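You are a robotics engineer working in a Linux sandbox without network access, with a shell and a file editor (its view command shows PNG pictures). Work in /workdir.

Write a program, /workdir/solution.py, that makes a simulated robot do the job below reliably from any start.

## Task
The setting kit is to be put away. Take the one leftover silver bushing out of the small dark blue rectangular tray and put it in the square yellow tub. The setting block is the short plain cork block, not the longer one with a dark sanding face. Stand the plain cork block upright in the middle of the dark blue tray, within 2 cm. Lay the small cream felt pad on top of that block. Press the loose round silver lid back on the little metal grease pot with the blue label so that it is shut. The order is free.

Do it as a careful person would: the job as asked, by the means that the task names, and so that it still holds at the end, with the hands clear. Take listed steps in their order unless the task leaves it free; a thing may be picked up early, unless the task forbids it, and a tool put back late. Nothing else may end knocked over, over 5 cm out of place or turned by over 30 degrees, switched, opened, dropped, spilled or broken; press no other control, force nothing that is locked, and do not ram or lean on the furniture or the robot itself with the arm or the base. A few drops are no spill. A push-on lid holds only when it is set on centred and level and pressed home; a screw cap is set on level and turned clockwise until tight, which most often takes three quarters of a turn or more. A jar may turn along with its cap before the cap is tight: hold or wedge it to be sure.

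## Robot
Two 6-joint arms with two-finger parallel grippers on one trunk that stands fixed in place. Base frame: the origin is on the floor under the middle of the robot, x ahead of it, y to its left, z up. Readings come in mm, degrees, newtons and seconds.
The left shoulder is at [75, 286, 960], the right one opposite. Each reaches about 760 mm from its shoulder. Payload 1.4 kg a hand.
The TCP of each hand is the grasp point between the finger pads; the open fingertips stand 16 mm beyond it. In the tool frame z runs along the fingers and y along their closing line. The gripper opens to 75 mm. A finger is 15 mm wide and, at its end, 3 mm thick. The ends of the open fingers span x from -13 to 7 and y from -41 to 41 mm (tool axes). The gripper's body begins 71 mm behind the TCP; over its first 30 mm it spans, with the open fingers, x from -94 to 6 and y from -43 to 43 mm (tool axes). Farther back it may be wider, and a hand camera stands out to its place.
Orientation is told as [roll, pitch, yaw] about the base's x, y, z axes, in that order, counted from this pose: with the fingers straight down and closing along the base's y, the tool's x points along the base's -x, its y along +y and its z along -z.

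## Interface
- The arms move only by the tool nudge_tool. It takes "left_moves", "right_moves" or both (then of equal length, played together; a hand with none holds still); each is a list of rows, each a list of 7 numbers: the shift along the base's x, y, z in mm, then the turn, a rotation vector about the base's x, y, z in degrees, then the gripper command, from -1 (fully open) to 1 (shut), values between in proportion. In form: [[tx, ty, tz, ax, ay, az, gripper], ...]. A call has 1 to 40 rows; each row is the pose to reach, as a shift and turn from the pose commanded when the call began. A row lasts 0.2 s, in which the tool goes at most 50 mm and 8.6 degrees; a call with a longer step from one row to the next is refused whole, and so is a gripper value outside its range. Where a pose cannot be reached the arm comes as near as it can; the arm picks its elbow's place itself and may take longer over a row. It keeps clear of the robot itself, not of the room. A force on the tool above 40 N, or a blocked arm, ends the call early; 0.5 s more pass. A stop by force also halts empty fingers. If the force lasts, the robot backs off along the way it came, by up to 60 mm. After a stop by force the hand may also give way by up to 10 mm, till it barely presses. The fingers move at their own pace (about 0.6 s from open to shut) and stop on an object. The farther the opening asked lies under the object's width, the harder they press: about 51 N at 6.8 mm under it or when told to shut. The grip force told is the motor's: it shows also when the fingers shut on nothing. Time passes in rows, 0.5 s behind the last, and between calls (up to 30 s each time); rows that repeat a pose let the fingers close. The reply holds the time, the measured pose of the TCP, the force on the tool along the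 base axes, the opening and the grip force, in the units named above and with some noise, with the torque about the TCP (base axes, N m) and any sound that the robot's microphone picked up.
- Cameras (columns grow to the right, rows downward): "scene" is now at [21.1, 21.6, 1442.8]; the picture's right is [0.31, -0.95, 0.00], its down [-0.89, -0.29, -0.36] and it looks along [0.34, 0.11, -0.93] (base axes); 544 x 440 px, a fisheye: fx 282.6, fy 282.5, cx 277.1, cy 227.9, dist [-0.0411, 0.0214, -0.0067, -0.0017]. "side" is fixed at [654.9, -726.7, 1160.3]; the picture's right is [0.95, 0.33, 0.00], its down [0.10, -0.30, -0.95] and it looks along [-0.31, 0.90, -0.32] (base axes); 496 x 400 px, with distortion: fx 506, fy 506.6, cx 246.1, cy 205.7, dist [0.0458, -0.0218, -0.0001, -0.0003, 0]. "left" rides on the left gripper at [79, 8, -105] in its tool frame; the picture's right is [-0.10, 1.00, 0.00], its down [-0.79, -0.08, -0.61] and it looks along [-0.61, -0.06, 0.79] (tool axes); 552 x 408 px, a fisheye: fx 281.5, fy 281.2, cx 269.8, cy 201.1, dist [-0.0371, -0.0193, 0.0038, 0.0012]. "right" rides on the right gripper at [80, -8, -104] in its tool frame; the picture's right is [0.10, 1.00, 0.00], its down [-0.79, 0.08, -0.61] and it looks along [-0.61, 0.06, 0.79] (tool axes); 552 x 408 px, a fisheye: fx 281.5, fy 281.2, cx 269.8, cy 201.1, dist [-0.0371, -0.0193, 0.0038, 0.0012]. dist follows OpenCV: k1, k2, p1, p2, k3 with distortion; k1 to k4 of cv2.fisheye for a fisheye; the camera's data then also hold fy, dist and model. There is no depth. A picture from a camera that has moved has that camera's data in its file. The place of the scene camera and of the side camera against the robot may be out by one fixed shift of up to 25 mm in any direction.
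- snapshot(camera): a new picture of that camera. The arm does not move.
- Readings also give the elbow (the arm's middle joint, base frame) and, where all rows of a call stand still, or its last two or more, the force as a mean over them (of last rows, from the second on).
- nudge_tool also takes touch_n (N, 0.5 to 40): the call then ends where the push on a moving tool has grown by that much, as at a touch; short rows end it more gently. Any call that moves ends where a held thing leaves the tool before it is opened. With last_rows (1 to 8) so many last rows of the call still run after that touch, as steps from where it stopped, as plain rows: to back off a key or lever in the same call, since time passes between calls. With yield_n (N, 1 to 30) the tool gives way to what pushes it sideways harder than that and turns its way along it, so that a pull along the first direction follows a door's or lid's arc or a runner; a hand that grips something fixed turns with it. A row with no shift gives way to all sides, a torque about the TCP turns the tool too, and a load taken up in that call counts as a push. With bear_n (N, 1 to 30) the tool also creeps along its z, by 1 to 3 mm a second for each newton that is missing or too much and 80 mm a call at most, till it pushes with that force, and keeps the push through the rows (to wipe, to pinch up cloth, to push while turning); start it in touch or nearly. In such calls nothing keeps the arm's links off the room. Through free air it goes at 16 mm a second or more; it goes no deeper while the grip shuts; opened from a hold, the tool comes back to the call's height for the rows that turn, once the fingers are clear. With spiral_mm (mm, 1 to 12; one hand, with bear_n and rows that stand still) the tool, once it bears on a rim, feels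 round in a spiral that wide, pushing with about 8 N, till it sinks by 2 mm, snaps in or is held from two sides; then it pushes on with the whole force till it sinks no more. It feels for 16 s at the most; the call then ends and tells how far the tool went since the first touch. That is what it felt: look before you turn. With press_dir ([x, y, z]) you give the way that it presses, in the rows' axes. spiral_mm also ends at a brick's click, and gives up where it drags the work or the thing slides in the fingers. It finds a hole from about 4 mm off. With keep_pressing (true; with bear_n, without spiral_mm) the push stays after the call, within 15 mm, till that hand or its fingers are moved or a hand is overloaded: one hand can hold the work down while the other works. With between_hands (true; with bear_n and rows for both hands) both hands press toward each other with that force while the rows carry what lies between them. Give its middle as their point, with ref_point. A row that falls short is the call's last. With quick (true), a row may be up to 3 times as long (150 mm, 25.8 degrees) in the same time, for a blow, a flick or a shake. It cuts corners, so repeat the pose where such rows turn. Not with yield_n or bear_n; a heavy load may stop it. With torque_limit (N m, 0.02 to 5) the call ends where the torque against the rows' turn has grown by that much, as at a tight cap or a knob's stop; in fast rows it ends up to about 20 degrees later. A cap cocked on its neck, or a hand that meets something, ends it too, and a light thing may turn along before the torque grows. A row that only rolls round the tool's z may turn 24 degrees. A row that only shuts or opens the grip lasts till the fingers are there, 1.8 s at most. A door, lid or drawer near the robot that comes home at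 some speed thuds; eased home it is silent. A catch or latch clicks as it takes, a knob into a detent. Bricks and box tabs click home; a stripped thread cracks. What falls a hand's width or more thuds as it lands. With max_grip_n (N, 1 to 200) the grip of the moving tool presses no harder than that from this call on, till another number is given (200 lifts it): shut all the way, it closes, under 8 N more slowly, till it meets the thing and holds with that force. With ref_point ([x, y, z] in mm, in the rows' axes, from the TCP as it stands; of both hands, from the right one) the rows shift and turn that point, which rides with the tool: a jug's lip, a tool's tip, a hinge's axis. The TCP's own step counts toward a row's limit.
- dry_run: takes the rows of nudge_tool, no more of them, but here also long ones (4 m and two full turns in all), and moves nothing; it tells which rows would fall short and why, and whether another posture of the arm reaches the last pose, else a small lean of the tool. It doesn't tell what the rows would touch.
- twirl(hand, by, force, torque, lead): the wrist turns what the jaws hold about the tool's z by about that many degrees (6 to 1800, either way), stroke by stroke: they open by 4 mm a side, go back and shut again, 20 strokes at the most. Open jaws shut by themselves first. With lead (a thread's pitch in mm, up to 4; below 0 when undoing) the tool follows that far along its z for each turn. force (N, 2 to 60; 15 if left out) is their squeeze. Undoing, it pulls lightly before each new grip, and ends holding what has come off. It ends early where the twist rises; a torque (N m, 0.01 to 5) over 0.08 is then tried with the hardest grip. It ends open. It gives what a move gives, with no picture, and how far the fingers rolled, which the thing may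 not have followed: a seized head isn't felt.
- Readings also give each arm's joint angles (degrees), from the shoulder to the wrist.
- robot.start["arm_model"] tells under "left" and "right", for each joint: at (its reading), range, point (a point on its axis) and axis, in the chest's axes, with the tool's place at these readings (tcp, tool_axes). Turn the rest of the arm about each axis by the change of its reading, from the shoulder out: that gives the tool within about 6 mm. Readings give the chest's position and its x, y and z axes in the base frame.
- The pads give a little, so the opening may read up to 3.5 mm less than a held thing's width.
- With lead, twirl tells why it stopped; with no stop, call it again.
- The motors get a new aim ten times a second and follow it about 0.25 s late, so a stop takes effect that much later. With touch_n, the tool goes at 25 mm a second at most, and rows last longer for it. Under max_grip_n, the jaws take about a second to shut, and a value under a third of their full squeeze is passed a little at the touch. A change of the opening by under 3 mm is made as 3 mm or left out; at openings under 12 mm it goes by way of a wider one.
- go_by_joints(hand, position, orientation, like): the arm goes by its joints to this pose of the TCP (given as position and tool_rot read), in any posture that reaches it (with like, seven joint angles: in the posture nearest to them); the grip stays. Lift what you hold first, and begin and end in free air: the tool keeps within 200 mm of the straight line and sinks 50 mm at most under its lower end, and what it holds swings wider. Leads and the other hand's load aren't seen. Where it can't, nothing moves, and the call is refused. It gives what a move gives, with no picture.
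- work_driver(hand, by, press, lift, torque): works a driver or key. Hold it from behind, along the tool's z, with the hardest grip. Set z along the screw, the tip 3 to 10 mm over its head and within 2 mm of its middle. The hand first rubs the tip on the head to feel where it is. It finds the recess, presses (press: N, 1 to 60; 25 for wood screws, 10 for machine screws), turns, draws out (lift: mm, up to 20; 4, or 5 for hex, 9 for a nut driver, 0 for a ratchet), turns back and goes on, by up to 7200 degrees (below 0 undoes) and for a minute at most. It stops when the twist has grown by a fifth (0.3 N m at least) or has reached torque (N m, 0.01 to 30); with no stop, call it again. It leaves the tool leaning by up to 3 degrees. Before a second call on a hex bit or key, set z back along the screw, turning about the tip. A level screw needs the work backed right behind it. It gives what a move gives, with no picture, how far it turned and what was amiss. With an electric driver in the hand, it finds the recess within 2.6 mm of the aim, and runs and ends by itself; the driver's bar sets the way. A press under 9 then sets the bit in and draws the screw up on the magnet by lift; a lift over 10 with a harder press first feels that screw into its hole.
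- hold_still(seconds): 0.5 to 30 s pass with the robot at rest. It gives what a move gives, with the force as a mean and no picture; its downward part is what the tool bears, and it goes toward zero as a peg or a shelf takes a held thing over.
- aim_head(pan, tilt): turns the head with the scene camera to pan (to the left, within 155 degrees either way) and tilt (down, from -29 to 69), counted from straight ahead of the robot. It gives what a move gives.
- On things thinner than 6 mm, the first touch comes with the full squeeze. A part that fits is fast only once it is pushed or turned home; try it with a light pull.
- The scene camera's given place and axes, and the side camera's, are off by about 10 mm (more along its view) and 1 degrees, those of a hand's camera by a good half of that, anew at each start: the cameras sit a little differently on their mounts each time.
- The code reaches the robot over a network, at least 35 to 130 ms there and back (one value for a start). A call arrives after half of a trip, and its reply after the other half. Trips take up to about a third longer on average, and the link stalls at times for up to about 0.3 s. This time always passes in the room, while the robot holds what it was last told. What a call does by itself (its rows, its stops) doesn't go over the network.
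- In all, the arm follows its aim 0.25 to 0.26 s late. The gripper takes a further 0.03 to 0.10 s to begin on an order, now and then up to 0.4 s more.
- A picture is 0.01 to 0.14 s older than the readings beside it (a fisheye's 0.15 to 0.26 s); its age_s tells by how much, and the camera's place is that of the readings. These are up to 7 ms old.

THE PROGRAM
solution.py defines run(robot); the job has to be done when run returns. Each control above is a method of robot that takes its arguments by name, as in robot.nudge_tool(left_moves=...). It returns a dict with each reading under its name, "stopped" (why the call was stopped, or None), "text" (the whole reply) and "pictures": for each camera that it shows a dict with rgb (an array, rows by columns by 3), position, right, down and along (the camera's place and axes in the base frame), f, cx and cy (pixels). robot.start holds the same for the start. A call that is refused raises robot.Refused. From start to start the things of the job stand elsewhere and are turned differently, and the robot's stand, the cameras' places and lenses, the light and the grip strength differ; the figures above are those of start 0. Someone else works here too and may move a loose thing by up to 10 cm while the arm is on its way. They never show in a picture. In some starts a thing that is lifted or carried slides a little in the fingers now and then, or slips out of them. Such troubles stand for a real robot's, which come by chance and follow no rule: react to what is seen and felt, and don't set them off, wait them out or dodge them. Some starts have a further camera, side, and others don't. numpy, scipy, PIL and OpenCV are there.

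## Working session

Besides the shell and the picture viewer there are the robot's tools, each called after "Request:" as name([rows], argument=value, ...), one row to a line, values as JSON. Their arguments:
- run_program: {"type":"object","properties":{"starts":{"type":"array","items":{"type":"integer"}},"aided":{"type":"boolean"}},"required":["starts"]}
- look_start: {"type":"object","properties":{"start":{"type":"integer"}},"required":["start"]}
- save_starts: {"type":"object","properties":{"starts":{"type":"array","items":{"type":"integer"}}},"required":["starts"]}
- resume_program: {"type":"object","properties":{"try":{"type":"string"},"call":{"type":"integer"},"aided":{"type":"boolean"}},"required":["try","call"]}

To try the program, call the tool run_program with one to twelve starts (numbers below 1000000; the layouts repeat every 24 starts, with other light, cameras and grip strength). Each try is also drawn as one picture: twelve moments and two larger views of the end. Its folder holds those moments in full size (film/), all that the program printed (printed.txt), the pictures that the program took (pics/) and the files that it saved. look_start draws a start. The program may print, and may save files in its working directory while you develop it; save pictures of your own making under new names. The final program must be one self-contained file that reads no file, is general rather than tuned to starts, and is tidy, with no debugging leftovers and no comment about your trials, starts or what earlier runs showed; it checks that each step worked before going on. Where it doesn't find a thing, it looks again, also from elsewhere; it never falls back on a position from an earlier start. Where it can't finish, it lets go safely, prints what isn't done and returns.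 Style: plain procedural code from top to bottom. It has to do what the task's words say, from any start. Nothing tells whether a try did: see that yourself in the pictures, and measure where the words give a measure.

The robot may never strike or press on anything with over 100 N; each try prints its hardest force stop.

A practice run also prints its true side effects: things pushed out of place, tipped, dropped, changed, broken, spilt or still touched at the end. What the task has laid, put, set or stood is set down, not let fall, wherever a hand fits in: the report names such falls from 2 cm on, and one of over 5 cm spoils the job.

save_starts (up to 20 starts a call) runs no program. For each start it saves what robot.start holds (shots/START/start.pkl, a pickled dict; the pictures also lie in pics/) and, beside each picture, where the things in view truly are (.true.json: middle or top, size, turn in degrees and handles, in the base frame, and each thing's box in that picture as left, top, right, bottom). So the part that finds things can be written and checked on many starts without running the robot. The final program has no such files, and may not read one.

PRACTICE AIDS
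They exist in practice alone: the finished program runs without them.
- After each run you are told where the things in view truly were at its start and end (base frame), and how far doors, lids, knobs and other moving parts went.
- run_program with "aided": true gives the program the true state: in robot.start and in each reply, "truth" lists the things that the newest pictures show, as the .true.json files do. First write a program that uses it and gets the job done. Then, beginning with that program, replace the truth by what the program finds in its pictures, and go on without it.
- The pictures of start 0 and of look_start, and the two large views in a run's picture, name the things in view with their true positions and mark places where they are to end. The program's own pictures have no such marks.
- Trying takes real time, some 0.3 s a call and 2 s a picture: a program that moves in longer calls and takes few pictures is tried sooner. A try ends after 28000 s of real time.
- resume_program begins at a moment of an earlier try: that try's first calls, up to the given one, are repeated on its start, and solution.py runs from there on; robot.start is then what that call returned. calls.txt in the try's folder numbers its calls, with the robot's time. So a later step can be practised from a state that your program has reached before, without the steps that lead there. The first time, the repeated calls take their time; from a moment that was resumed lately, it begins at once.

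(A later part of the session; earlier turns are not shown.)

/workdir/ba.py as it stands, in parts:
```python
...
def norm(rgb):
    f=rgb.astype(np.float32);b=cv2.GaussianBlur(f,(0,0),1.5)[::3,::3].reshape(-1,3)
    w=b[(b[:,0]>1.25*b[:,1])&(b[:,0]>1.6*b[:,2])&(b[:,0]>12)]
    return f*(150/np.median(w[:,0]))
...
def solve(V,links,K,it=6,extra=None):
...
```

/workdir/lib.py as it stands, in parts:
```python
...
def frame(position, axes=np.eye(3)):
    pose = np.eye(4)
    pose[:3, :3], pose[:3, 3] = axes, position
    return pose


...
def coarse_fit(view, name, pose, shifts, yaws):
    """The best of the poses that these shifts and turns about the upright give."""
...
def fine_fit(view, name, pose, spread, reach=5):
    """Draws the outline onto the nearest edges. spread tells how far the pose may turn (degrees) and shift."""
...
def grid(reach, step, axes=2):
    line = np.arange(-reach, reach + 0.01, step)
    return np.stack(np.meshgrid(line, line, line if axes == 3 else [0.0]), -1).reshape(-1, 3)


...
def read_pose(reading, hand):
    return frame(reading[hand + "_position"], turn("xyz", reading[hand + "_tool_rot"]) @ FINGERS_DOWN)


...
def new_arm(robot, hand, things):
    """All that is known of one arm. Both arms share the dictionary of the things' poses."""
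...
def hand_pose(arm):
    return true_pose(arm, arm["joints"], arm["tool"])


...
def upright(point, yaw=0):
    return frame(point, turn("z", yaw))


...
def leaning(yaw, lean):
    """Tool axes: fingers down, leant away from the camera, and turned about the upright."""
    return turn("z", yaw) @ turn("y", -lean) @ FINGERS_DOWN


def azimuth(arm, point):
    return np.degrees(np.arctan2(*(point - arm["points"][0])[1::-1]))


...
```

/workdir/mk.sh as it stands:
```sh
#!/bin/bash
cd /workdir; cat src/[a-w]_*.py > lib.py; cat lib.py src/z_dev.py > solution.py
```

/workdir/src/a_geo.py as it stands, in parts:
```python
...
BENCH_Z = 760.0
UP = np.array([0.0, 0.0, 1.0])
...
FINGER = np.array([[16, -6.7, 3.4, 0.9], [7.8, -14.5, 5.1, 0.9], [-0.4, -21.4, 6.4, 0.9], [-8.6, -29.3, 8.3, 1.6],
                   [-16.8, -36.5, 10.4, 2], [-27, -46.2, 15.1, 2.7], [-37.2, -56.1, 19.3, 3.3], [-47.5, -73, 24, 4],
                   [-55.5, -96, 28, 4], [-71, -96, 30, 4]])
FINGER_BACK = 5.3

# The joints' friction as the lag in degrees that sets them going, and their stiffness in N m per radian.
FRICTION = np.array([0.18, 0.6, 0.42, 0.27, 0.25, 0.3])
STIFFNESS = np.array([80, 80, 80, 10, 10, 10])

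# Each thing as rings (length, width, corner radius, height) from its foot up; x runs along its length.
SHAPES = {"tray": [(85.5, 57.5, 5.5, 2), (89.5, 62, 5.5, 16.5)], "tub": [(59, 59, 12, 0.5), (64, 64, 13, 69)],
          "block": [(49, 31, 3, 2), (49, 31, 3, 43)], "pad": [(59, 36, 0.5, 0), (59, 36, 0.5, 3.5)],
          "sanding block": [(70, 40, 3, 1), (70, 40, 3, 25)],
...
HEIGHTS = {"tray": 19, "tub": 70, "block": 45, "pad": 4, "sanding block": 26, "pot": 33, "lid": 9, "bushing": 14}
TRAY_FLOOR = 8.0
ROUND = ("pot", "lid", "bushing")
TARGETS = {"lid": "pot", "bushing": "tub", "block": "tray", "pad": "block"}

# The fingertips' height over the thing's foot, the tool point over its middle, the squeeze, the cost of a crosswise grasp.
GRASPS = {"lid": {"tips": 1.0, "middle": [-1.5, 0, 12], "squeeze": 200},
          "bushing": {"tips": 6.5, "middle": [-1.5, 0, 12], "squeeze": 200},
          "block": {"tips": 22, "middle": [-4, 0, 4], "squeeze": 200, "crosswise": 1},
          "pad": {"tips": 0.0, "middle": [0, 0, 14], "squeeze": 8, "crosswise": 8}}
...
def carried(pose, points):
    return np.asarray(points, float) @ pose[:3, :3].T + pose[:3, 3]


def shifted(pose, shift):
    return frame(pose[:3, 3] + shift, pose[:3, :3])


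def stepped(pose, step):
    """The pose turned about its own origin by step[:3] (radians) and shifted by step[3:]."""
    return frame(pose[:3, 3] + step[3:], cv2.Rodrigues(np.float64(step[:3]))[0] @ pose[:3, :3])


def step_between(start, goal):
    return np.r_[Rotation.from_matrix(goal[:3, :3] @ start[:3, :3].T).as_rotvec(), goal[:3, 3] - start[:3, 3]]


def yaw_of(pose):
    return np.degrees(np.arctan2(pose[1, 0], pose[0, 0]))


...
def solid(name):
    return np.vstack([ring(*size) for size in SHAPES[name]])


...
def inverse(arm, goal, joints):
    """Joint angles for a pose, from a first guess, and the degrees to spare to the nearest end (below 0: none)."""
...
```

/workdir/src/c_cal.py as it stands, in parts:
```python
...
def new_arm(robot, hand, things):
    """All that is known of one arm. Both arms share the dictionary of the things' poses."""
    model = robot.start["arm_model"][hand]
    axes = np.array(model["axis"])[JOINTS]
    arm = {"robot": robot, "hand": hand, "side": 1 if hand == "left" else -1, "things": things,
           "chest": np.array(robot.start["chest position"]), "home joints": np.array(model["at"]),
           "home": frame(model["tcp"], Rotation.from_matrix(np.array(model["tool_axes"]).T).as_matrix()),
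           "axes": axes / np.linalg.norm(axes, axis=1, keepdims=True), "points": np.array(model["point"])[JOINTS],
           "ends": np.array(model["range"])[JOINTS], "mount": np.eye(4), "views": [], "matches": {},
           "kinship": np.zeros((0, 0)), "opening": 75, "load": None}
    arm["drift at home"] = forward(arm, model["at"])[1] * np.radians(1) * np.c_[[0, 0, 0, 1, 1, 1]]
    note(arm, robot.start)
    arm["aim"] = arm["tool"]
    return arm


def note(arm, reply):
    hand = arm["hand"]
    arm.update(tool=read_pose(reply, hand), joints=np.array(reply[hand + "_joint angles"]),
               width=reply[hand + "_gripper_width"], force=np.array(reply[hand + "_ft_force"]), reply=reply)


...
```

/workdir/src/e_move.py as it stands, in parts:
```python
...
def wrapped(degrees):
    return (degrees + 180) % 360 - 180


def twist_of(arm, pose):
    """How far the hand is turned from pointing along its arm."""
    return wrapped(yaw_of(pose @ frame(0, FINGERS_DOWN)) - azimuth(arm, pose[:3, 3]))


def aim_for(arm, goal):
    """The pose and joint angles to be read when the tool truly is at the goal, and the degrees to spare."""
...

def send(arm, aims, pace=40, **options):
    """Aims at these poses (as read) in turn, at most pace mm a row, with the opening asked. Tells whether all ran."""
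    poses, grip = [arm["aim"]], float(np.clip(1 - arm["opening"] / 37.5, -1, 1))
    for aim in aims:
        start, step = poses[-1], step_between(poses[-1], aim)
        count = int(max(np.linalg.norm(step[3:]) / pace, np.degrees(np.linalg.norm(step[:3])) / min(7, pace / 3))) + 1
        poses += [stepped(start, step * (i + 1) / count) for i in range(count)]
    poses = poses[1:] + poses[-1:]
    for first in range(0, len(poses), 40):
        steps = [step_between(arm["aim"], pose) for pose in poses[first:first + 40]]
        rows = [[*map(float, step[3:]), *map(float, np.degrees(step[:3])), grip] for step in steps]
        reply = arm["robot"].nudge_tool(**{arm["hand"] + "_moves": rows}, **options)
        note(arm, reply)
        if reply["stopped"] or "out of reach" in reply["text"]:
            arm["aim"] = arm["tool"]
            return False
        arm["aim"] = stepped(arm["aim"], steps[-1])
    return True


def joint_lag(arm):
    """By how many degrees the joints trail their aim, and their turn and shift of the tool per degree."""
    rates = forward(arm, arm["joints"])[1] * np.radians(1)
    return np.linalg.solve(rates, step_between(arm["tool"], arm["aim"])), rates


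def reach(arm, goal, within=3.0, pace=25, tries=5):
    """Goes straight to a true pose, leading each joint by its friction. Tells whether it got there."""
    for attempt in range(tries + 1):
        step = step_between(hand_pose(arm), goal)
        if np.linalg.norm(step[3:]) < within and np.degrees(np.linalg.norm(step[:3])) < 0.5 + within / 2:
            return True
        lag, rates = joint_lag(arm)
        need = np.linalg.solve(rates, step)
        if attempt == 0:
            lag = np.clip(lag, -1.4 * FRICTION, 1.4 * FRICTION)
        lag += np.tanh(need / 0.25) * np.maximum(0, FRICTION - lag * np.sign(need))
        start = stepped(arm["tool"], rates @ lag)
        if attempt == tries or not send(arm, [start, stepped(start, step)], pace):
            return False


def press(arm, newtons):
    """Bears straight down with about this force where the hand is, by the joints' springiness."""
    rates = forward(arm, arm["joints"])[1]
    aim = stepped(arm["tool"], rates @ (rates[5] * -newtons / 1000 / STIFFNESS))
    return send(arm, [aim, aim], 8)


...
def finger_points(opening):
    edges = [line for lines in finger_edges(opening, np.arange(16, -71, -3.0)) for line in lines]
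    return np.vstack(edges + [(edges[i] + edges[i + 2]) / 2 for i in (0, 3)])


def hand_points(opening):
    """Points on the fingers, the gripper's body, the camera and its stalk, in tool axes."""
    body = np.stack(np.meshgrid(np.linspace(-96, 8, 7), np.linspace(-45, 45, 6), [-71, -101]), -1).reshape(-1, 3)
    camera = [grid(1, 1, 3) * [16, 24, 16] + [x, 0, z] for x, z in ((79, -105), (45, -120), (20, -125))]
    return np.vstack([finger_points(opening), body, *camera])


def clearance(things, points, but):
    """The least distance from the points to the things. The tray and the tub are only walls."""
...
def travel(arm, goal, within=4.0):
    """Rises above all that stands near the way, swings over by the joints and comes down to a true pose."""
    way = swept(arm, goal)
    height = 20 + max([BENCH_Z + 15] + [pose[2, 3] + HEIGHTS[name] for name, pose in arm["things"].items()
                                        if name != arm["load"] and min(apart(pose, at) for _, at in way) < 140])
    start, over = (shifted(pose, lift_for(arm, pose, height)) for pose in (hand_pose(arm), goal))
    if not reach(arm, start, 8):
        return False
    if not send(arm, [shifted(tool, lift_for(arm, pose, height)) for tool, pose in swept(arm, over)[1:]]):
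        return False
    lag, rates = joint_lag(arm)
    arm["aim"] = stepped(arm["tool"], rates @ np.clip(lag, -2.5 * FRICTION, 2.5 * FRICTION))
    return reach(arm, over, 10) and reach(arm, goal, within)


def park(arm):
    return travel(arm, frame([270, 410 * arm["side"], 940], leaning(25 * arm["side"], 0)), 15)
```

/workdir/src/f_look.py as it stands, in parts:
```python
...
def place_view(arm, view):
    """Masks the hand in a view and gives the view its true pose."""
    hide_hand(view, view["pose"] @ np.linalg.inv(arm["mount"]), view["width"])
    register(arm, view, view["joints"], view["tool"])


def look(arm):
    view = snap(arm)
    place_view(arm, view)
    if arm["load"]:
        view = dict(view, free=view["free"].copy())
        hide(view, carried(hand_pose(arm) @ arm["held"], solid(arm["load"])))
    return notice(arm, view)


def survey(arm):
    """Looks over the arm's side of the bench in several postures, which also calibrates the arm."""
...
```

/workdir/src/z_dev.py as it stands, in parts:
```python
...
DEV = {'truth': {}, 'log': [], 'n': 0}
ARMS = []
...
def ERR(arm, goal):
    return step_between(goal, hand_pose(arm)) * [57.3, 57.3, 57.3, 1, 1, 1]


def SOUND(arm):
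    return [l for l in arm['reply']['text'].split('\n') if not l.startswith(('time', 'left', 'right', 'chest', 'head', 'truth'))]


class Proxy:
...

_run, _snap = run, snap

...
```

Request:
run_program(starts=[3], aided=true)

```text
start 3: the program ran to its end; ended at 77 s after 78 calls; force stops 0; side effects: none; picture: runs/009_start3/film.png
truly, at the start (base frame, mm): tuner bushing middle [473.0, -27.0, 775.0], turned -24.0 degrees; parts tub middle [621.0, -272.0, 795.0], turned 179.0 degrees; plain cork block middle [479.0, -281.0, 782.0], turned 175.0 degrees; bit tray middle [485.0, -30.0, 769.0], turned -86.0 degrees; felt pad middle [568.0, -153.0, 762.0], turned -158.0 degrees; grease pot middle [426.0, 56.0, 776.0], turned 150.0 degrees; lid middle [470.0, 180.0, 765.0], turned -90.0 degrees
truly, at the end (base frame, mm): tuner bushing middle [473.0, -27.0, 775.0], turned -24.0 degrees; parts tub middle [621.0, -272.0, 795.0], turned 179.0 degrees; plain cork block middle [479.0, -281.0, 782.0], turned 175.0 degrees; bit tray middle [485.0, -30.0, 769.0], turned -86.0 degrees; felt pad middle [568.0, -153.0, 762.0], turned -158.0 degrees; grease pot middle [426.0, 56.0, 776.0], turned 150.0 degrees; sanding block middle [670.0, -380.0, 773.0], turned -20.0 degrees; rosewood blank middle [770.0, -250.0, 763.0], turned -87.0 degrees; brass control plate middle [810.0, -450.0, 761.0], turned -70.0 degrees; brass slide middle [880.0, -380.0, 790.0], turned -90.0 degrees; hex key middle [880.0, -110.0, 762.0], turned -80.0 degrees; cross screwdriver middle [650.0, -610.0, 775.0], turned -82.0 degrees; flat screwdriver middle [705.0, -610.0, 775.0], turned -86.0 degrees; lid middle [470.0, 180.0, 765.0], turned -90.0 degrees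; buffing cloth middle [703.0, 28.0, 763.0], its own corners [[596.0, 124.0, 763.0], [604.0, -72.0, 763.0], [803.0, -65.0, 763.0], [795.0, 132.0, 763.0]], 100% lying open; buffing compound bar middle [875.0, -560.0, 771.0], turned -96.0 degrees
calls 79 pictures 0 cpu 0
```

```bash
cd /workdir && export OMP_NUM_THREADS=1 && python3 - <<'E'
from t_lag2 import *
L=pickle.load(open('runs/009_start3/log.pkl','rb'))['log'];h='right'
arm=new_arm(types.SimpleNamespace(start=L[0][2]),h,{});aim=arm['tool']
for i,(n,args,r,st) in enumerate(L[1:]):
    x=np.array(args[h+'_moves'][-1]);aim=stepped(aim,np.r_[np.radians(x[3:6]),x[:3]]);T=read_pose(r,h)
    q=inverse(arm,T,r[h+'_joint angles'])[0];qc=inverse(arm,aim,q)[0]
    s=step_between(aim,T)*[57,57,57,1,1,1]
    if i>=26 or i<12: print(i,aim[[0,2],3].round(0),'err',s[[3,5,1]].round(1),'q',np.array(r[h+'_joint angles'])[[1,3,4]],'qc',qc[[1,3,4]].round(1),'F',np.array(r[h+'_ft_force'])[[0,2]],r[h+'_moment'][1],'far' if 'reach' in r['text'] else '')
E
```

```text
0 [450. 890.] err [-7.3  2.9  0.4] q [27.2 89.7 53.5] qc [28.6 88.4 53. ] F [-2.3  0. ] 0.06 
1 [450. 890.] err [-7.3  2.9  0.4] q [27.2 89.7 53.5] qc [28.6 88.4 53. ] F [-3.6 -0.5] 0.02 
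2 [450. 890.] err [-7.2  2.9  0.4] q [27.3 89.7 53.5] qc [28.6 88.4 53. ] F [-3.6 -0.2] 0.03 
3 [450. 890.] err [-7.2  3.   0.4] q [27.3 89.7 53.5] qc [28.6 88.4 53. ] F [-3.5  0.2] 0.05 
4 [450. 880.] err [-0.8  7.3 -0.4] q [28.1 89.7 51.7] qc [29.1 89.9 51. ] F [0.7 1.9] 0.02 
5 [450. 880.] err [-0.9  7.2 -0.4] q [28.1 89.7 51.7] qc [29.1 89.9 51. ] F [-0.3  1.1] 0.03 
6 [450. 878.] err [-0.7  6.2 -0.4] q [28.4 90.  51.2] qc [29.2 90.2 50.6] F [0.3 1.5] 0.03 
7 [450. 876.] err [-0.3  6.4 -0.3] q [28.7 90.  51.1] qc [29.4 90.5 50.2] F [-0.5  0.9] 0.01 
8 [450. 874.] err [ 0.9  6.4 -0.4] q [29.  90.1 50.6] qc [29.5 90.8 49.8] F [-0.5  1.8] 0.04 
9 [450. 876.] err [ 0.9  4.4 -0.4] q [29.  90.1 50.6] qc [29.4 90.5 50.2] F [-0.2  0.6] 0.03 
10 [450. 878.] err [ 0.5  2.4 -0.3] q [29.  90.  50.7] qc [29.3 90.2 50.6] F [-2.9  0.8] 0.0 
11 [450. 880.] err [-0.6  0.5  0. ] q [29. 90. 51.] qc [29.1 89.9 51. ] F [-3.1 -0.6] -0.11 
26 [560. 890.] err [-0.2  7.2 -0.8] q [51.  49.6 63.7] qc [52.2 49.  63.8] F [-4.9 -0.5] -0.02 
27 [560. 890.] err [-0.1  7.2 -0.8] q [51.  49.6 63.7] qc [52.2 49.  63.8] F [-6.1 -0.2] 0.01 
28 [560. 890.] err [-0.5  6.6 -0.7] q [51.1 49.5 63.7] qc [52.2 49.  63.8] F [-11.7  -2.2] -0.04 
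29 [560. 890.] err [-0.5  6.2 -0.7] q [51.1 49.5 63.7] qc [52.2 49.  63.8] F [-5.9 -1.4] -0.04 
30 [560. 880.] err [ 1.6 10.8 -0.9] q [51.3 50.5 62.3] qc [52.1 51.4 61.5] F [-0.4  1.7] 0.02 
31 [560. 880.] err [ 1.5 10.7 -0.9] q [51.3 50.5 62.3] qc [52.1 51.4 61.5] F [-0.6  2.7] 0.02 
32 [560. 878.] err [ 0.9  8.9 -0.8] q [51.2 51.4 61.5] qc [52.1 51.9 61. ] F [-1.3  1.3] 0.04 
33 [560. 876.] err [ 0.3  8.  -0.7] q [51.2 52.2 60.9] qc [52.1 52.3 60.6] F [0.5 1.5] 0.05 
34 [560. 874.] err [ 1.4  8.7 -0.8] q [51.3 52.3 60.6] qc [52.1 52.8 60.1] F [0.5 1.5] 0.03 
35 [560. 876.] err [ 1.4  6.7 -0.8] q [51.3 52.3 60.6] qc [52.1 52.3 60.6] F [-0.8  0.8] 0.03 
36 [560. 878.] err [ 1.3  4.9 -0.8] q [51.3 52.2 60.7] qc [52.1 51.9 61.1] F [-9.5 -0.8] -0.07 
37 [560. 880.] err [ 0.8  3.  -0.7] q [51.3 52.2 60.8] qc [52.1 51.4 61.5] F [-2.  0.] -0.02 
38 [560. 885.] err [-0.8  1.3 -0.3] q [51.4 51.2 62.1] qc [52.1 50.2 62.7] F [-6.  -1.9] -0.02 
39 [560. 890.] err [-0.1  0.6 -0.4] q [51.5 50.1 63.1] qc [52.2 49.  63.8] F [-5.3 -2. ] -0.03 
40 [560. 895.] err [ 1.1  3.  -0.6] q [51.7 48.  64.7] qc [52.3 47.6 65.1] F [-4.2 -1.6] 0.01 
41 [560. 900.] err [ 0.2  1.9 -0.5] q [51.8 46.9 65.8] qc [52.4 46.2 66.3] F [-6.7 -1.1] -0.04 
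42 [560. 900.] err [ 0.2  2.  -0.5] q [51.8 46.9 65.8] qc [52.4 46.2 66.3] F [-6.6 -1.8] -0.04 
43 [560. 890.] err [ 2.8  9.  -1. ] q [51.9 47.5 64.6] qc [52.2 48.9 63.9] F [0.9 1.6] 0.05 
44 [557. 890.] err [ 0.6 -0.6  0.2] q [51.7 50.  63.5] qc [51.1 51.  63. ] F [2.8 1.5] 0.03 
45 [554. 890.] err [-0.5 -7.3  0.9] q [51.1 52.4 62.3] qc [50.  52.9 62.1] F [7.1 0.2] 0.05 
46 [551. 890.] err [-1.5 -7.2  0.9] q [49.8 54.8 61.3] qc [49.  54.7 61.3] F [7.5 1.4] 0.06 
47 [554. 890.] err [-2.5 -5.2  0.6] q [50.  54.1 61.5] qc [50.  52.9 62.1] F [-10.3  -2.4] 0.01 
48 [557. 890.] err [ 0.4  3.2 -0.6] q [50.3 51.7 62.4] qc [51.1 51.  63. ] F [-7.7 -2.1] -0.05 
49 [560. 890.] err [ 0.   2.9 -0.7] q [51.1 50.3 62.9] qc [52.2 49.  63.8] F [-7.4 -0.7] -0.05 
50 [563. 890.] err [-0.6  3.9 -0.7] q [52.1 48.1 64.1] qc [53.3 46.9 64.8] F [-7.7 -1.5] -0.05 
51 [560. 890.] err [ 1.1  2.3 -0.4] q [52.  48.8 63.8] qc [52.2 48.9 63.9] F [ 3.6 -0.2] 0.01 
52 [610. 890.] err [ 2.2  3.1 -0.3] q [63.  28.8 65.9] qc [61.8 31.8 64.4] F [10.6  1.9] 0.09 
53 [610. 890.] err [-0.1 -4.8  0.5] q [62.6 31.3 64.6] qc [61.8 31.7 64.4] F [ 1.2 -0.9] 0.01 
54 [610. 890.] err [-0.1 -4.8  0.5] q [62.6 31.3 64.6] qc [61.8 31.7 64.4] F [ 1.  -0.1] 0.0 
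55 [610. 890.] err [-0.1 -4.8  0.5] q [62.5 31.3 64.6] qc [61.8 31.7 64.4] F [ 0.6 -0.1] 0.04 
56 [610. 880.] err [-2.9 -6.3  1.1] q [61.4 36.2 61.5] qc [60.9 35.9 61.2] F [-3.7 -1.4] 0.04 
57 [610. 880.] err [-2.8 -6.2  1. ] q [61.4 36.2 61.5] qc [60.9 35.9 61.2] F [-3.5 -1.4] 0.04 
58 [610. 878.] err [-2.3 -4.1  0.9] q [61.3 36.3 61.2] qc [60.8 36.6 60.7] F [-1.8 -1.3] 0.01 
59 [610. 876.] err [-1.7 -4.3  0.6] q [60.9 37.6 60.1] qc [60.6 37.3 60.1] F [4.7 0.2] 0.03 
60 [610. 874.] err [-1.5 -2.4  0.6] q [60.9 37.5 60.1] qc [60.5 37.9 59.6] F [3.2 0.8] 0.04 
61 [610. 876.] err [-1.5 -4.3  0.6] q [61.  37.5 60.2] qc [60.6 37.3 60.1] F [ 1.4 -0.4] 0.02 
62 [610. 878.] err [-1.4 -6.2  0.6] q [61.  37.3 60.2] qc [60.7 36.7 60.6] F [-0.2 -1. ] -0.02 
63 [610. 880.] err [-1.1 -6.   0.5] q [61.2 36.5 60.8] qc [60.8 36.  61.2] F [-2.1 -1.9] -0.04 
64 [610. 885.] err [-2.  -7.6  0.8] q [61.5 35.2 62.2] qc [61.2 34.1 62.7] F [-1.3 -1.6] -0.02 
65 [610. 890.] err [-0.7 -5.7  0.5] q [62.  32.6 63.8] qc [61.8 31.8 64.4] F [-1.9 -0.4] -0.02 
66 [610. 895.] err [-0.4 -4.1  0.3] q [62.4 30.3 65.6] qc [62.5 29.3 66.2] F [11.2  1.3] 0.06 
67 [610. 900.] err [ 0.5 -2.1 -0. ] q [63.6 26.4 68. ] qc [63.6 26.1 68.4] F [6.6 1.2] 0.03 
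68 [610. 900.] err [ 0.4 -2.1 -0. ] q [63.6 26.4 68. ] qc [63.5 26.1 68.4] F [6.7 0.4] 0.04 
69 [610. 890.] err [ -5.2 -11.1   1.6] q [61.8 34.1 63.7] qc [61.8 31.8 64.4] F [-7.5 -3.2] -0.02 
70 [607. 890.] err [-1.3 -9.4  1.1] q [61.  35.2 62.8] qc [59.9 35.5 62.6] F [5.7 0.1] 0.01 
71 [604. 890.] err [-1.2 -6.9  0.9] q [59.2 38.2 61.5] qc [58.3 38.5 61.2] F [8.4 1.2] 0.05 
72 [601. 890.] err [-2.2 -8.1  1. ] q [57.5 41.6 59.9] qc [56.8 41.4 59.9] F [5.9 0.7] 0.04 
73 [604. 890.] err [-1.5 -0.9  0.2] q [58.  39.3 60.9] qc [58.3 38.6 61.2] F [-3.1 -1. ] -0.02 
74 [607. 890.] err [ 0.4  6.  -0.7] q [59.  36.  62.4] qc [59.9 35.5 62.6] F [-6.7 -1.2] -0.04 
75 [610. 890.] err [ 0.8  4.8 -0.6] q [61.1 32.1 64.1] qc [61.8 31.8 64.4] F [0. 1.] 0.0 
76 [613. 890.] err [ 0.7  5.9 -0.7] q [63.2 27.8 66.3] qc [64.1 27.3 66.6] F [-3.5  0. ] -0.04 
77 [610. 890.] err [-1.  -3.8  0.4] q [62.  32.3 64.2] qc [61.8 31.8 64.4] F [-9.1 -2.8] -0.08 
```

```bash
cd /workdir && export OMP_NUM_THREADS=1 && cat t_plan.py; python3 - <<'E'
import pickle,types,json,numpy as np
from lib import *
np.set_printoptions(precision=0,suppress=True,linewidth=200)
for s in range(24):
    st=pickle.load(open(f'shots/{s}/start.pkl','rb'));T={}
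    import glob
    for f in glob.glob(f'shots/{s}/pics/*.true.json'):
        J=json.load(open(f))
        for t in (J if isinstance(J,list) else J.get('things',J.get('truth'))): T[t['name']]=t
    arm=new_arm(types.SimpleNamespace(start=st),'right',{});c=np.array(T['parts tub']['centre'])
    az=azimuth(arm,c);row=[]
    for tipz in(790,850):
      for lean in(15,25,35,45):
        A=leaning(az,lean);p=np.array([c[0],c[1],tipz])-A@[0,0,16]
        q,sp=inverse(arm,frame(p,A),[az,55,0,65,70,90,0]);row.append(q[3] if sp>-20 else -1)
    print(s,c[:2],round(np.linalg.norm((c-arm['points'][0])[:2])),'yaw rel',round((T['parts tub']['yaw']-az+45)%90-45),np.array(row))
E
```

```text
import pickle,sys,time,types,numpy as np,lib
from lib import *
from t_cal import tpose,truth
np.set_printoptions(precision=1,suppress=True,linewidth=200)
def desc(arm,p):
    a=p[:3,:3]@FINGERS_DOWN
    return f"twist {wrapped(yaw_of(frame(0,a))-azimuth(arm,p[:3,3])):4.0f} lean {np.degrees(np.arccos(a[2,2])):3.0f} z {p[2,3]:.0f} spare {aim_for(arm,shifted(p,UP*(870-p[2,3])))[2]:3.0f}"
for s in map(int,sys.argv[1:]):
    st=pickle.load(open(f'shots/{s}/start.pkl','rb'));T={}
    for k in range(s%24,80,24): T.update(truth(k))
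    things={}
    for n in SHAPES:
        try: things[n]=tpose(T,n)
        except KeyError: print('no',n)
    things['pad']=things['pad']@upright(0,-4.5)
    rb=types.SimpleNamespace(start=st);arms=[new_arm(rb,h,things) for h in('left','right')]
    if s==0:
        for a in arms: print([aim_for(a,frame([x,y*a['side'],z],leaning(yaw*a['side'],lean)))[2].round() for x,y,z,yaw,lean in SURVEY])
    for n in TARGETS:
        t=time.time();c=plan(arms,n)
        if c is None: print(s,n,'NONE');continue
        arm,held=c;cost,spot=best_spot(arm,n,held);g=things[n]@np.linalg.inv(held)
        print(s,f'{n:8s}',f"{arm['hand']:5s}",desc(arm,g),f'op {opening_for(n,held):.0f} ->',desc(arm,spot),f'cost {cost:.1f} gap {clearance(things,carried(spot,hand_points(16)),{n}):.1f} t {time.time()-t:.1f}', f"fall {carried(spot@held,solid(n))[:,2].min()-762:.0f}" if n=='bushing' else '')
        things[n]=spot@held
        if n=='bushing': things.pop(n)
0 [ 641. -211.] 588 yaw rel 22 [-1. 37. 67. 85. -1. -1. 61. 81.]
1 [ 591. -209.] 539 yaw rel -44 [ 40.  69.  88. 102.  -1.  62.  82.  98.]
2 [ 580. -134.] 546 yaw rel 39 [ 32.  66.  85. 100.  -1.  58.  80.  96.]
3 [ 621. -272.] 562 yaw rel -4 [-1. 57. 79. 94. -1. 48. 73. 91.]
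4 [ 643. -153.] 601 yaw rel 3 [-1. -1. 60. 80. -1. -1. 53. 76.]
5 [ 576. -235.] 520 yaw rel 2 [ 54.  77.  94. 108.  44.  71.  89. 104.]
6 [ 702. -227.] 646 yaw rel -15 [-1. -1. -1. 58. -1. -1. -1. 53.]
7 [568. -84.] 552 yaw rel -20 [17. 62. 82. 98. -1. 54. 77. 94.]
8 [ 545. -139.] 511 yaw rel -15 [ 60.  81.  97. 110.  50.  75.  92. 107.]
9 [ 589. -197.] 539 yaw rel 9 [ 40.  69.  87. 102.  -1.  62.  82.  98.]
10 [ 571. -137.] 536 yaw rel -20 [ 42.  70.  89. 103.  24.  63.  83.  99.]
11 [ 551. -216.] 498 yaw rel -41 [ 66.  86. 101. 114.  58.  80.  96. 110.]
12 [ 640. -116.] 608 yaw rel -34 [-1. -1. 56. 77. -1. -1. 48. 72.]
13 [ 630. -182.] 582 yaw rel 9 [-1. 43. 70. 87. -1. 26. 64. 83.]
14 [ 602. -165.] 559 yaw rel 37 [-1. 59. 80. 95. -1. 50. 74. 92.]
15 [ 624. -259.] 565 yaw rel -6 [-1. 55. 77. 93. -1. 45. 71. 89.]
16 [ 567. -163.] 525 yaw rel -43 [ 51.  75.  92. 106.  39.  68.  87. 102.]
17 [ 542. -207.] 491 yaw rel -22 [ 70.  89. 104. 116.  62.  82.  99. 112.]
18 [ 618. -236.] 562 yaw rel 9 [-1. 57. 79. 94. -1. 48. 73. 90.]
19 [ 596. -259.] 538 yaw rel 12 [ 41.  70.  88. 102.  19.  62.  83.  99.]
20 [ 564. -222.] 510 yaw rel 30 [ 60.  81.  97. 111.  51.  75.  93. 107.]
21 [ 612. -176.] 566 yaw rel -25 [-1. 54. 77. 93. -1. 45. 71. 89.]
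22 [ 657. -210.] 604 yaw rel -10 [-1. -1. 59. 79. -1. -1. 51. 74.]
23 [ 600. -256.] 542 yaw rel 1 [ 37.  67.  86. 101.  -1.  60.  81.  97.]
```

```bash
cd /workdir && python3 - <<'E'
import re
p='src/e_move.py';s=open(p).read()
a=s.index('def send(');b=s.index('def joint_lag(')
s=s[:a]+'''def eased(arm, aims, pace):
    """One pose a row through the aims, at most about pace mm a row, starting and ending gently."""
    poses, joints, marks = [arm["aim"], *aims], inverse(arm, arm["aim"], arm["joints"])[0], [0]
    steps = [step_between(start, end) for start, end in zip(poses, poses[1:])]
    for step, aim in zip(steps, aims):
        before, joints = joints, inverse(arm, aim, joints)[0]
        marks.append(marks[-1] + 1e-6 + max(np.linalg.norm(step[3:]), 6 * np.degrees(np.linalg.norm(step[:3])),
                                            7 * np.abs(joints - before)[:4].max()) / pace)
    count = int(1.6 * marks[-1]) + 3
    places = np.interp((1 - np.cos(np.linspace(0, np.pi, count + 1)[1:-1])) / 2 * marks[-1], marks, range(len(marks)))
    return [stepped(poses[int(place)], steps[int(place)] * (place % 1)) for place in places] + [aims[-1]] * 2


def send(arm, aims, pace=40, **options):
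    """Aims at these poses (as read) in turn, with the opening asked. Tells whether all the rows ran."""
    poses, grip = eased(arm, aims, pace), float(np.clip(1 - arm["opening"] / 37.5, -1, 1))
    for first in range(0, len(poses), 40):
        steps = [step_between(arm["aim"], pose) for pose in poses[first:first + 40]]
        rows = [[*map(float, step[3:]), *map(float, np.degrees(step[:3])), grip] for step in steps]
        reply = arm["robot"].nudge_tool(**{arm["hand"] + "_moves": rows}, **options)
        note(arm, reply)
        if reply["stopped"] or "out of reach" in reply["text"]:
            arm["aim"] = arm["tool"]
            return False
        arm["aim"] = stepped(arm["aim"], steps[-1])
    return True


'''+s[b:]
s=s.replace('''    height = 20 + max([BENCH_Z + 15] + [''','''    height = 35 + max([BENCH_Z + 15] + [''')
s=s.replace('''    lag, rates = joint_lag(arm)
    arm["aim"] = stepped(arm["tool"], rates @ np.clip(lag, -2.5 * FRICTION, 2.5 * FRICTION))
''','')
open(p,'w').write(s)
p='src/c_cal.py';s=open(p).read()
s=s.replace('''    arm["drift at home"] =''','''    arm["ends"][2, 0] = LEAST_BEND
    arm["drift at home"] =''')
open(p,'w').write(s)
p='src/a_geo.py';s=open(p).read()
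s=s.replace('''STIFFNESS = np.array([80, 80, 80, 10, 10, 10])
''','''STIFFNESS = np.array([80, 80, 80, 10, 10, 10])

# With the elbow straighter than this, friction reads as a large force on the tool.
LEAST_BEND = 30
''')
open(p,'w').write(s)
E
cat > src/g_plan.py <<'E'
# ---------------------------------------------------------------- choosing hand and grasp

def backed(pose, rise):
    """The pose drawn up by so much, and back along the middle of the fingers' wedge where that leans."""
    lean = np.arccos(np.clip(-pose[2, 2], -1, 1))
    return shifted(pose, rise * (UP - np.r_[pose[:2, 2], 0] / (np.sin(lean) + 1e-9) * np.tan(max(0, lean - WEDGE / 2))))


def best_pose(arm, options, opening, but, gap):
    """Of (cost, pose) options, the cheapest one that is clear of the things and in reach, also when raised."""
    points, rated, best = hand_points(opening), [], (np.inf, None)
    for cost, pose in options:
        twist = twist_of(arm, pose)
        if abs(twist) < 110 and np.linalg.norm((pose[:3, 3] - arm["points"][0])[:2]) < 740:
            room = clearance(arm["things"], carried(pose, points), but)
            if room > gap:
                rated.append((cost + (twist / 70) ** 2 + (max(0, gap + 6 - room) / 2) ** 2, pose))
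    for cost, pose in sorted(rated, key=lambda option: option[0]):
        if cost >= best[0]:
            break
        spare = aim_for(arm, backed(pose, 885 - pose[2, 3]))[2]
        spare = min(spare, aim_for(arm, pose)[2]) if spare > 2 else spare
        cost += (max(0, 12 - spare) / 4) ** 2
        if spare > 2 and cost < best[0]:
            best = cost, pose
    return best


def grasps(name, pose):
    """Groups of (cost, tool pose) options; after any grasp of a group the thing can be set down alike."""
    groups = {}
    for lean in (10, 0, 20, 30, 40):
        for yaw in range(0, 360, 15 if name in ROUND else 90):
            axes = leaning(yaw_of(pose) + yaw, lean)
            lowest = min(axes[2] @ [x, 0, 16] for x in (FINGER[0, 1], FINGER_BACK))
            grasp = frame(pose[:3, 3] + [*-(axes @ GRASPS[name]["middle"])[:2], GRASPS[name]["tips"] - lowest], axes)
            cost = ((lean - 8) / 15) ** 2 + (0 if name in ROUND or yaw % 180 == 0 else GRASPS[name]["crosswise"])
            groups.setdefault({"bushing": 0, "lid": lean}.get(name, (lean, yaw)), []).append((cost, grasp))
    return groups.values()


def spots(things, name, held):
    """(cost, tool pose) options that set a thing, held like this, in its place."""
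    target = things[TARGETS[name]]
    if name == "bushing":
        return tub_spots(target)
    turns = {"lid": range(0, 360, 15), "block": [a + b for a in (0, 180) for b in (0, -9, 9, -18, 18)],
             "pad": range(0, 360, 15)}[name]
    return [(0 if name == "lid" else (wrapped(2 * yaw) / 40) ** 2,
             upright(target[:3, 3] + SEATS[name] * UP, yaw_of(target) + yaw) @ np.linalg.inv(held)) for yaw in turns]


def tub_spots(tub):
    """The finger wedge centred in the tub's mouth, as deep as may be, so that the bushing hardly falls."""
    options = []
    for lean in range(15, 65, 5):
        points = finger_points(14) @ leaning(0, lean).T
        lowest = points[:, 2].min()
        for depth in range(44, 19, -3):
            inside = points[points[:, 2] < lowest + depth + 4, 0]
            pose = frame([-(inside.min() + inside.max()) / 2, 0, HEIGHTS["tub"] - depth - lowest], leaning(0, lean))
            cost = ((46 - depth) / 5) ** 2 + ((lean - 22) / 25) ** 2
            options += [(cost, tub @ upright(0, side + yaw) @ pose) for side in (0, 90, 180, 270) for yaw in (0, 15, -15, 30, -30)]
    return options


def opening_for(name, held):
    return min(75, np.ptp(carried(held, solid(name))[:, 1]) + 22)


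def best_spot(arm, name, held):
    options = spots(arm["things"], name, held)
    if name == "bushing":
        return best_pose(arm, options, 14, {name}, 3.5)
    return best_pose(arm, options, opening_for(name, held), {name, "block"} if name == "pad" else {name}, 2)


def plan(arms, name):
    """The arm and the thing's pose in its tool axes that suit both taking it and setting it down, or None."""
    pose, best, choice = arms[0]["things"][name], np.inf, None
    for arm in arms:
        for options in grasps(name, pose):
            opening = opening_for(name, np.linalg.inv(options[0][1]) @ pose)
            cost, grasp = best_pose(arm, options, opening, {name}, 2)
            if cost < best:
                held = np.linalg.inv(grasp) @ pose
                cost += best_spot(arm, name, held)[0]
                if cost < best:
                    best, choice = cost, (arm, held)
    return choice


E
python3 - <<'E'
p='/workdir/src/a_geo.py';s=open(p).read()
s=s.replace('''FINGER_BACK = 5.3
''','''FINGER_BACK = 5.3
WEDGE = np.radians(43)
''')
s=s.replace('''"pad": "block"}
''','''"pad": "block"}
SEATS = {"lid": 29, "bushing": 4, "block": TRAY_FLOOR, "pad": HEIGHTS["block"]}
''')
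open(p,'w').write(s)
p='/workdir/t_plan.py';s=open(p).read()
s=s.replace("aim_for(arm,shifted(p,UP*(870-p[2,3])))[2]","aim_for(arm,backed(p,885-p[2,3]))[2]").replace("for n in TARGETS:","for n in (os.environ.get('N') or 'bushing,block,pad,lid').split(','):").replace("import pickle","import os,pickle").replace("hand_points(16)","hand_points(14)").replace("-762","-764")
open(p,'w').write(s)
E
./mk.sh; export OMP_NUM_THREADS=1; (N=bushing python3 t_plan.py 0 1 2 3 4 5 6 7 8 9 10 11 > /tmp/a.txt & N=bushing python3 t_plan.py 12 13 14 15 16 17 18 19 20 21 22 23 > /tmp/b.txt; wait); cat /tmp/a.txt /tmp/b.txt | grep -v '^no'
```

```text
[np.float64(29.0), np.float64(37.0), np.float64(49.0), np.float64(44.0), np.float64(28.0), np.float64(20.0)]
[np.float64(29.0), np.float64(37.0), np.float64(49.0), np.float64(44.0), np.float64(28.0), np.float64(20.0)]
0 bushing  right twist   29 lean  20 z 791 spare  21 op 35 -> twist   22 lean  30 z 809 spare   7 cost 6.8 gap 6.5 t 1.7 fall 22
1 bushing  right twist    6 lean  10 z 791 spare  39 op 35 -> twist  -44 lean  25 z 809 spare  15 cost 4.1 gap 7.4 t 4.9 fall 22
2 bushing  right twist  -87 lean  10 z 791 spare  28 op 35 -> twist   40 lean  25 z 809 spare  12 cost 4.0 gap 7.4 t 4.2 fall 22
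3 bushing  right twist  -28 lean  10 z 791 spare  10 op 35 -> twist   -4 lean  25 z 809 spare  14 cost 3.7 gap 7.4 t 1.5 fall 22
4 bushing  right twist   28 lean  20 z 791 spare  24 op 35 -> twist    3 lean  35 z 808 spare  23 cost 6.7 gap 5.6 t 4.2 fall 22
5 bushing  right twist  -45 lean  10 z 791 spare  13 op 35 -> twist    2 lean  15 z 809 spare  12 cost 3.0 gap 8.3 t 2.3 fall 22
6 bushing  right twist   20 lean  20 z 791 spare  32 op 35 -> twist  -15 lean  45 z 813 spare  24 cost 13.3 gap 5.2 t 2.9 fall 28
7 bushing  right twist  -26 lean  10 z 791 spare  36 op 35 -> twist  -20 lean  25 z 809 spare  17 cost 3.8 gap 7.4 t 3.4 fall 22
8 bushing  right twist   -7 lean  10 z 791 spare  29 op 35 -> twist  -16 lean  15 z 809 spare  18 cost 3.0 gap 8.3 t 4.1 fall 22
9 bushing  right twist   18 lean  10 z 791 spare  32 op 35 -> twist    9 lean  20 z 806 spare  12 cost 3.3 gap 6.5 t 4.7 fall 19
10 bushing  right twist   59 lean  10 z 791 spare  35 op 35 -> twist  -20 lean  20 z 806 spare  12 cost 3.4 gap 6.5 t 4.2 fall 19
11 bushing  right twist   33 lean  10 z 791 spare  38 op 35 -> twist  -41 lean  15 z 809 spare  23 cost 3.3 gap 8.3 t 4.6 fall 22
12 bushing  right twist  -68 lean  40 z 790 spare  17 op 35 -> twist  -33 lean  40 z 811 spare  18 cost 9.6 gap 5.5 t 5.6 fall 25
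13 bushing  right twist   72 lean  20 z 791 spare  16 op 35 -> twist    9 lean  30 z 809 spare  17 cost 5.0 gap 6.5 t 1.7 fall 22
14 bushing  right twist   77 lean  10 z 791 spare  28 op 35 -> twist   37 lean  30 z 809 spare  20 cost 5.2 gap 6.5 t 5.2 fall 22
15 bushing  right twist  -65 lean  10 z 791 spare  27 op 35 -> twist   -6 lean  25 z 809 spare  10 cost 4.0 gap 7.4 t 1.5 fall 22
16 bushing  right twist   -8 lean  10 z 791 spare  35 op 35 -> twist  -44 lean  20 z 806 spare  13 cost 3.7 gap 6.5 t 4.6 fall 19
17 bushing  right twist   64 lean  10 z 791 spare  29 op 35 -> twist  -22 lean  15 z 809 spare  28 cost 3.1 gap 8.3 t 4.4 fall 22
18 bushing  right twist  -20 lean  10 z 791 spare  21 op 35 -> twist   10 lean  25 z 809 spare  13 cost 3.7 gap 7.4 t 1.4 fall 22
19 bushing  right twist  -45 lean  10 z 791 spare  31 op 35 -> twist   12 lean  20 z 806 spare  13 cost 3.3 gap 6.5 t 1.5 fall 19
20 bushing  right twist   67 lean  20 z 791 spare  11 op 35 -> twist   31 lean  15 z 809 spare  17 cost 3.2 gap 8.3 t 4.9 fall 21
21 bushing  right twist  -22 lean  10 z 791 spare  36 op 35 -> twist  -25 lean  30 z 809 spare  23 cost 5.1 gap 6.5 t 4.4 fall 22
22 bushing  right twist  -32 lean  10 z 791 spare  30 op 35 -> twist  -10 lean  35 z 808 spare  20 cost 6.7 gap 5.6 t 1.7 fall 22
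23 bushing  right twist   52 lean  10 z 791 spare  37 op 35 -> twist    1 lean  20 z 806 spare  10 cost 3.6 gap 6.5 t 1.6 fall 19
```

```bash
cd /workdir && python3 - <<'E'
p='src/e_move.py';s=open(p).read()
a=s.index('def reach(');b=s.index('def press(')
s=s[:a]+'''def missed_by(arm, goal):
    step = step_between(hand_pose(arm), goal)
    return max(np.linalg.norm(step[3:]), 2 * np.degrees(np.linalg.norm(step[:3])) - 1)


def reach(arm, goal, within=3.0, pace=25, tries=5):
    """Goes straight to a true pose, leading each joint by its friction. Tells by how many mm it missed."""
    for attempt in range(tries):
        if missed_by(arm, goal) < within:
            break
        step = step_between(hand_pose(arm), goal)
        lag, rates = joint_lag(arm)
        need = np.linalg.solve(rates, step)
        if attempt == 0:
            lag = np.clip(lag, -1.4 * FRICTION, 1.4 * FRICTION)
        lag += np.tanh(need / 0.25) * np.maximum(0, FRICTION - lag * np.sign(need))
        start = stepped(arm["tool"], rates @ lag)
        if not send(arm, [start, stepped(start, step)], pace if attempt == 0 else min(pace, 8)):
            break
    return missed_by(arm, goal)


'''+s[b:]
s=s.replace('''    if not reach(arm, start, 8):
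        return False''','''    if reach(arm, start, 10) > 15:
        return False''')
s=s.replace('''    return reach(arm, over, 10) and reach(arm, goal, within)''','''    return reach(arm, over, 10) < 15 and reach(arm, goal, within) < within + 6''')
s=s.replace('''    return send(arm, [aim, aim], 8)''','''    return send(arm, [aim], 8)''')
open(p,'w').write(s)
p='src/f_look.py';s=open(p).read()
s=s.replace('''def look(arm):
    view = snap(arm)
    place_view(arm, view)
    if arm["load"]:
''','''def fit_load(arm, view):
    """The load's pose in tool axes: it can slide between the fingers and turn about their closing line."""
    local = dict(view, pose=arm["mount"])
    held = coarse_fit(local, arm["load"], arm["held"], grid(6, 1)[:, [0, 2, 1]], [0])
    return fine_fit(local, arm["load"], held, [0.3, 8, 0.3, 4, 0.5, 4])


def look(arm):
    view = snap(arm)
    place_view(arm, view)
    if arm["load"]:
        fit_load(arm, view)
''')
open(p,'w').write(s)
E
cat > src/h_job.py <<'E'
# ---------------------------------------------------------------- taking and setting down

def stayed(arm, name, planned):
    """Looks, and tells whether the thing shows about where it was when the move was planned."""
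    if name not in look(arm):
        return False
    step = step_between(planned, arm["things"][name])
    return np.linalg.norm(step[3:]) < 15 and np.linalg.norm(step[:3]) < 0.2


def holding(arm):
    return abs(arm["width"] - arm["grasp width"]) < 3


def let_go(arm, opening):
    """Opens the fingers and draws the hand back up, clear of what it held."""
    grip(arm, opening, max_grip_n=200)
    arm["load"] = None
    goal = backed(hand_pose(arm), 65)
    return any(reach(arm, goal, 8, pace, 3) < 15 for pace in (15, 8, 8))


def take(arm, name, held):
    """Picks a thing up, checking on the way down that it is still there. Tells whether it is in the hand."""
    things, planned = arm["things"], arm["things"][name]
    clear = HEIGHTS[name] - GRASPS[name]["tips"]

    def grasp(rise):
        return shifted(things[name] @ np.linalg.inv(held), rise * UP)

    arm["opening"] = opening_for(name, held)
    if not travel(arm, grasp(60)) or not stayed(arm, name, planned):
        return False
    if reach(arm, grasp(clear + 9), 2) > 6 or not stayed(arm, name, planned):
        return False
    if reach(arm, grasp(clear + 4), 2, 8) > 5 or reach(arm, grasp(0), 1.0, 6, 4) > 5:
        return False
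    if name == "pad":
        press(arm, 4)
        press(arm, 2)
    grip(arm, 0, max_grip_n=GRASPS[name]["squeeze"])
    if not 4 < arm["width"] < opening_for(name, held) - 12:
        let_go(arm, opening_for(name, held))
        return False
    arm.update({"load": name, "held": np.linalg.inv(hand_pose(arm)) @ things[name], "grasp width": arm["width"]})
    look(arm)
    reach(arm, shifted(hand_pose(arm), 30 * UP), 8, 12)
    look(arm)
    return holding(arm)


def seat_lid(arm, goal):
    """Lowers the lid onto the pot and presses till it snaps home."""
    reach(arm, shifted(goal, 6 * UP), 0.7, 4, 8)
    reach(arm, shifted(goal, 1 * UP), 0.7, 3, 2)
    for force in (3, 6, 9, 12, 15, 18, 21):
        press(arm, force)
        if "snap" in arm["reply"]["text"]:
            break
    snapped = "snap" in arm["reply"]["text"]
    press(arm, 1)
    return snapped


def put(arm, name):
    """Carries the load to its place and sets it down there. Tells whether it did."""
    things, target = arm["things"], TARGETS[name]
    planned, spot = things[target], best_spot(arm, name, arm["held"])[1]
    if spot is None:
        return False

    def goal(rise):
        pose = things[target] @ np.linalg.inv(planned) @ spot
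        return backed(pose, rise) if name == "bushing" else shifted(pose, rise * UP)

    if not travel(arm, goal(75 if name == "bushing" else 40)) or not holding(arm) or not stayed(arm, target, planned):
        return False
    if reach(arm, goal(50 if name == "bushing" else 15), 2, 12) > 6 or not holding(arm):
        return False
    look(arm)
    if name == "lid":
        seat_lid(arm, goal(0))
    elif name == "bushing":
        reach(arm, goal(15), 3, 8, 3)
        reach(arm, goal(0), 3, 8, 3)
    else:
        reach(arm, goal(-1), 1.5, 6, 3)
        press(arm, 4)
        press(arm, 1)
    look(arm)
    things[name] = hand_pose(arm) @ arm["held"]
    let_go(arm, 14 if name == "bushing" else opening_for(name, arm["held"]))
    look(arm)
    if name == "bushing":
        things.pop(name)
    return True


def run(robot):
    things = {}
    arms = [new_arm(robot, hand, things) for hand in ("left", "right")]
    park(arms[1])
    survey(arms[0])
    park(arms[0])
    survey(arms[1])
    active = arms[1]
    for name in ("bushing", "block", "pad", "lid"):
        for _ in range(4):
            arm, held = plan(arms, name)
            if arm is not active:
                park(active)
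                active = arm
            if take(arm, name, held):
                if any(put(arm, name) for _ in range(3) if holding(arm)):
                    break
            if arm["load"]:
                let_go(arm, 75)
                look(arm)
    park(active)


E
python3 - <<'E'
p='/workdir/src/z_dev.py';s=open(p).read()
a=s.index('_run, _snap = run, snap')
s=s[:a]+'''_run, _snap, _new_arm, _reach, _press, _look, _take, _put, _grip, _fit_load = run, snap, new_arm, reach, press, look, take, put, grip, fit_load
TRACE = []


def T(*a):
    TRACE.append(f"{len(DEV['log']) - 1:4d} " + ' '.join(str(x) for x in a))


def new_arm(*a):
    ARMS.append(_new_arm(*a))
    return ARMS[-1]


def snap(arm):
    view = _snap(arm)
    view['call'] = len(DEV['log']) - 1
    view['load'], view['held'], view['things'] = arm['load'], arm.get('held'), dict(arm['things'])
    return view


def reach(arm, goal, *a):
    n = len(DEV['log'])
    r = _reach(arm, goal, *a)
    DEV['goal'] = goal
    if len(DEV['log']) > n:
        T('   reach', a, goal[:3, 3].round(), 'calls', len(DEV['log']) - n, 'err', ERR(arm, goal), 'F', arm['force'], 'w', arm['width'], SOUND(arm) or '')
    return r


def press(arm, f):
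    r = _press(arm, f)
    T('   press', f, 'err', ERR(arm, DEV['goal']), 'F', arm['force'], SOUND(arm) or '')
    return r


def grip(arm, o, **k):
    r = _grip(arm, o, **k)
    T('   grip', round(o), 'w', arm['width'], 'err', ERR(arm, DEV['goal']), SOUND(arm) or '')
    return r


def look(arm):
    before = dict(arm['things'])
    r = _look(arm)
    T('   look', sorted(r), {n: step_between(before[n], p)[3:] for n, p in arm['things'].items() if n in before and np.abs(before[n] - p).max() > 2} or '')
    return r


def fit_load(arm, view):
    r = _fit_load(arm, view)
    T('   load', step_between(arm['held'], r['pose']) * [57, 57, 57, 1, 1, 1], 'support %.2f shown %.2f miss %.2f' % (r['support'], r['shown'], r['miss']))
    return r


def take(arm, name, held):
    T('TAKE', name, arm['hand'])
    r = _take(arm, name, held)
    if not r:
        print('take failed', name, len(DEV['log']), end='; ')
    return r


def put(arm, name):
    T('PUT', name)
    r = _put(arm, name)
    if not r:
        print('put failed', name, len(DEV['log']), end='; ')
    return r


def run(robot):
    t0 = time.process_time()
    try:
        _run(Proxy(robot))
    except Exception:
        traceback.print_exc(file=__import__('sys').stdout)
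    views = {a['hand']: {'mount': a['mount'], 'views': [{k: v[k] for k in ('pose', 'call', 'width', 'tool', 'joints', 'load', 'held', 'things')} for v in a['views']]} for a in ARMS}
    pickle.dump({'log': DEV['log'], 'views': views}, open('log.pkl', 'wb'))
    open('trace.txt', 'w').write('\\n'.join(TRACE) + '\\n')
    print('calls', len(DEV['log']), 'pictures', sum(len(a['views']) for a in ARMS), 'cpu', round(time.process_time() - t0), 'snap', sum('snap' in l[2]['text'].replace('snapshot', '') for l in DEV['log']))
'''
s=s.replace("'chest', 'head', 'truth'))]","'chest', 'head', 'truth', 'stops so far'))]")
open(p,'w').write(s)
E
./mk.sh; python3 -c "import solution"
```

```text
(no output)
```

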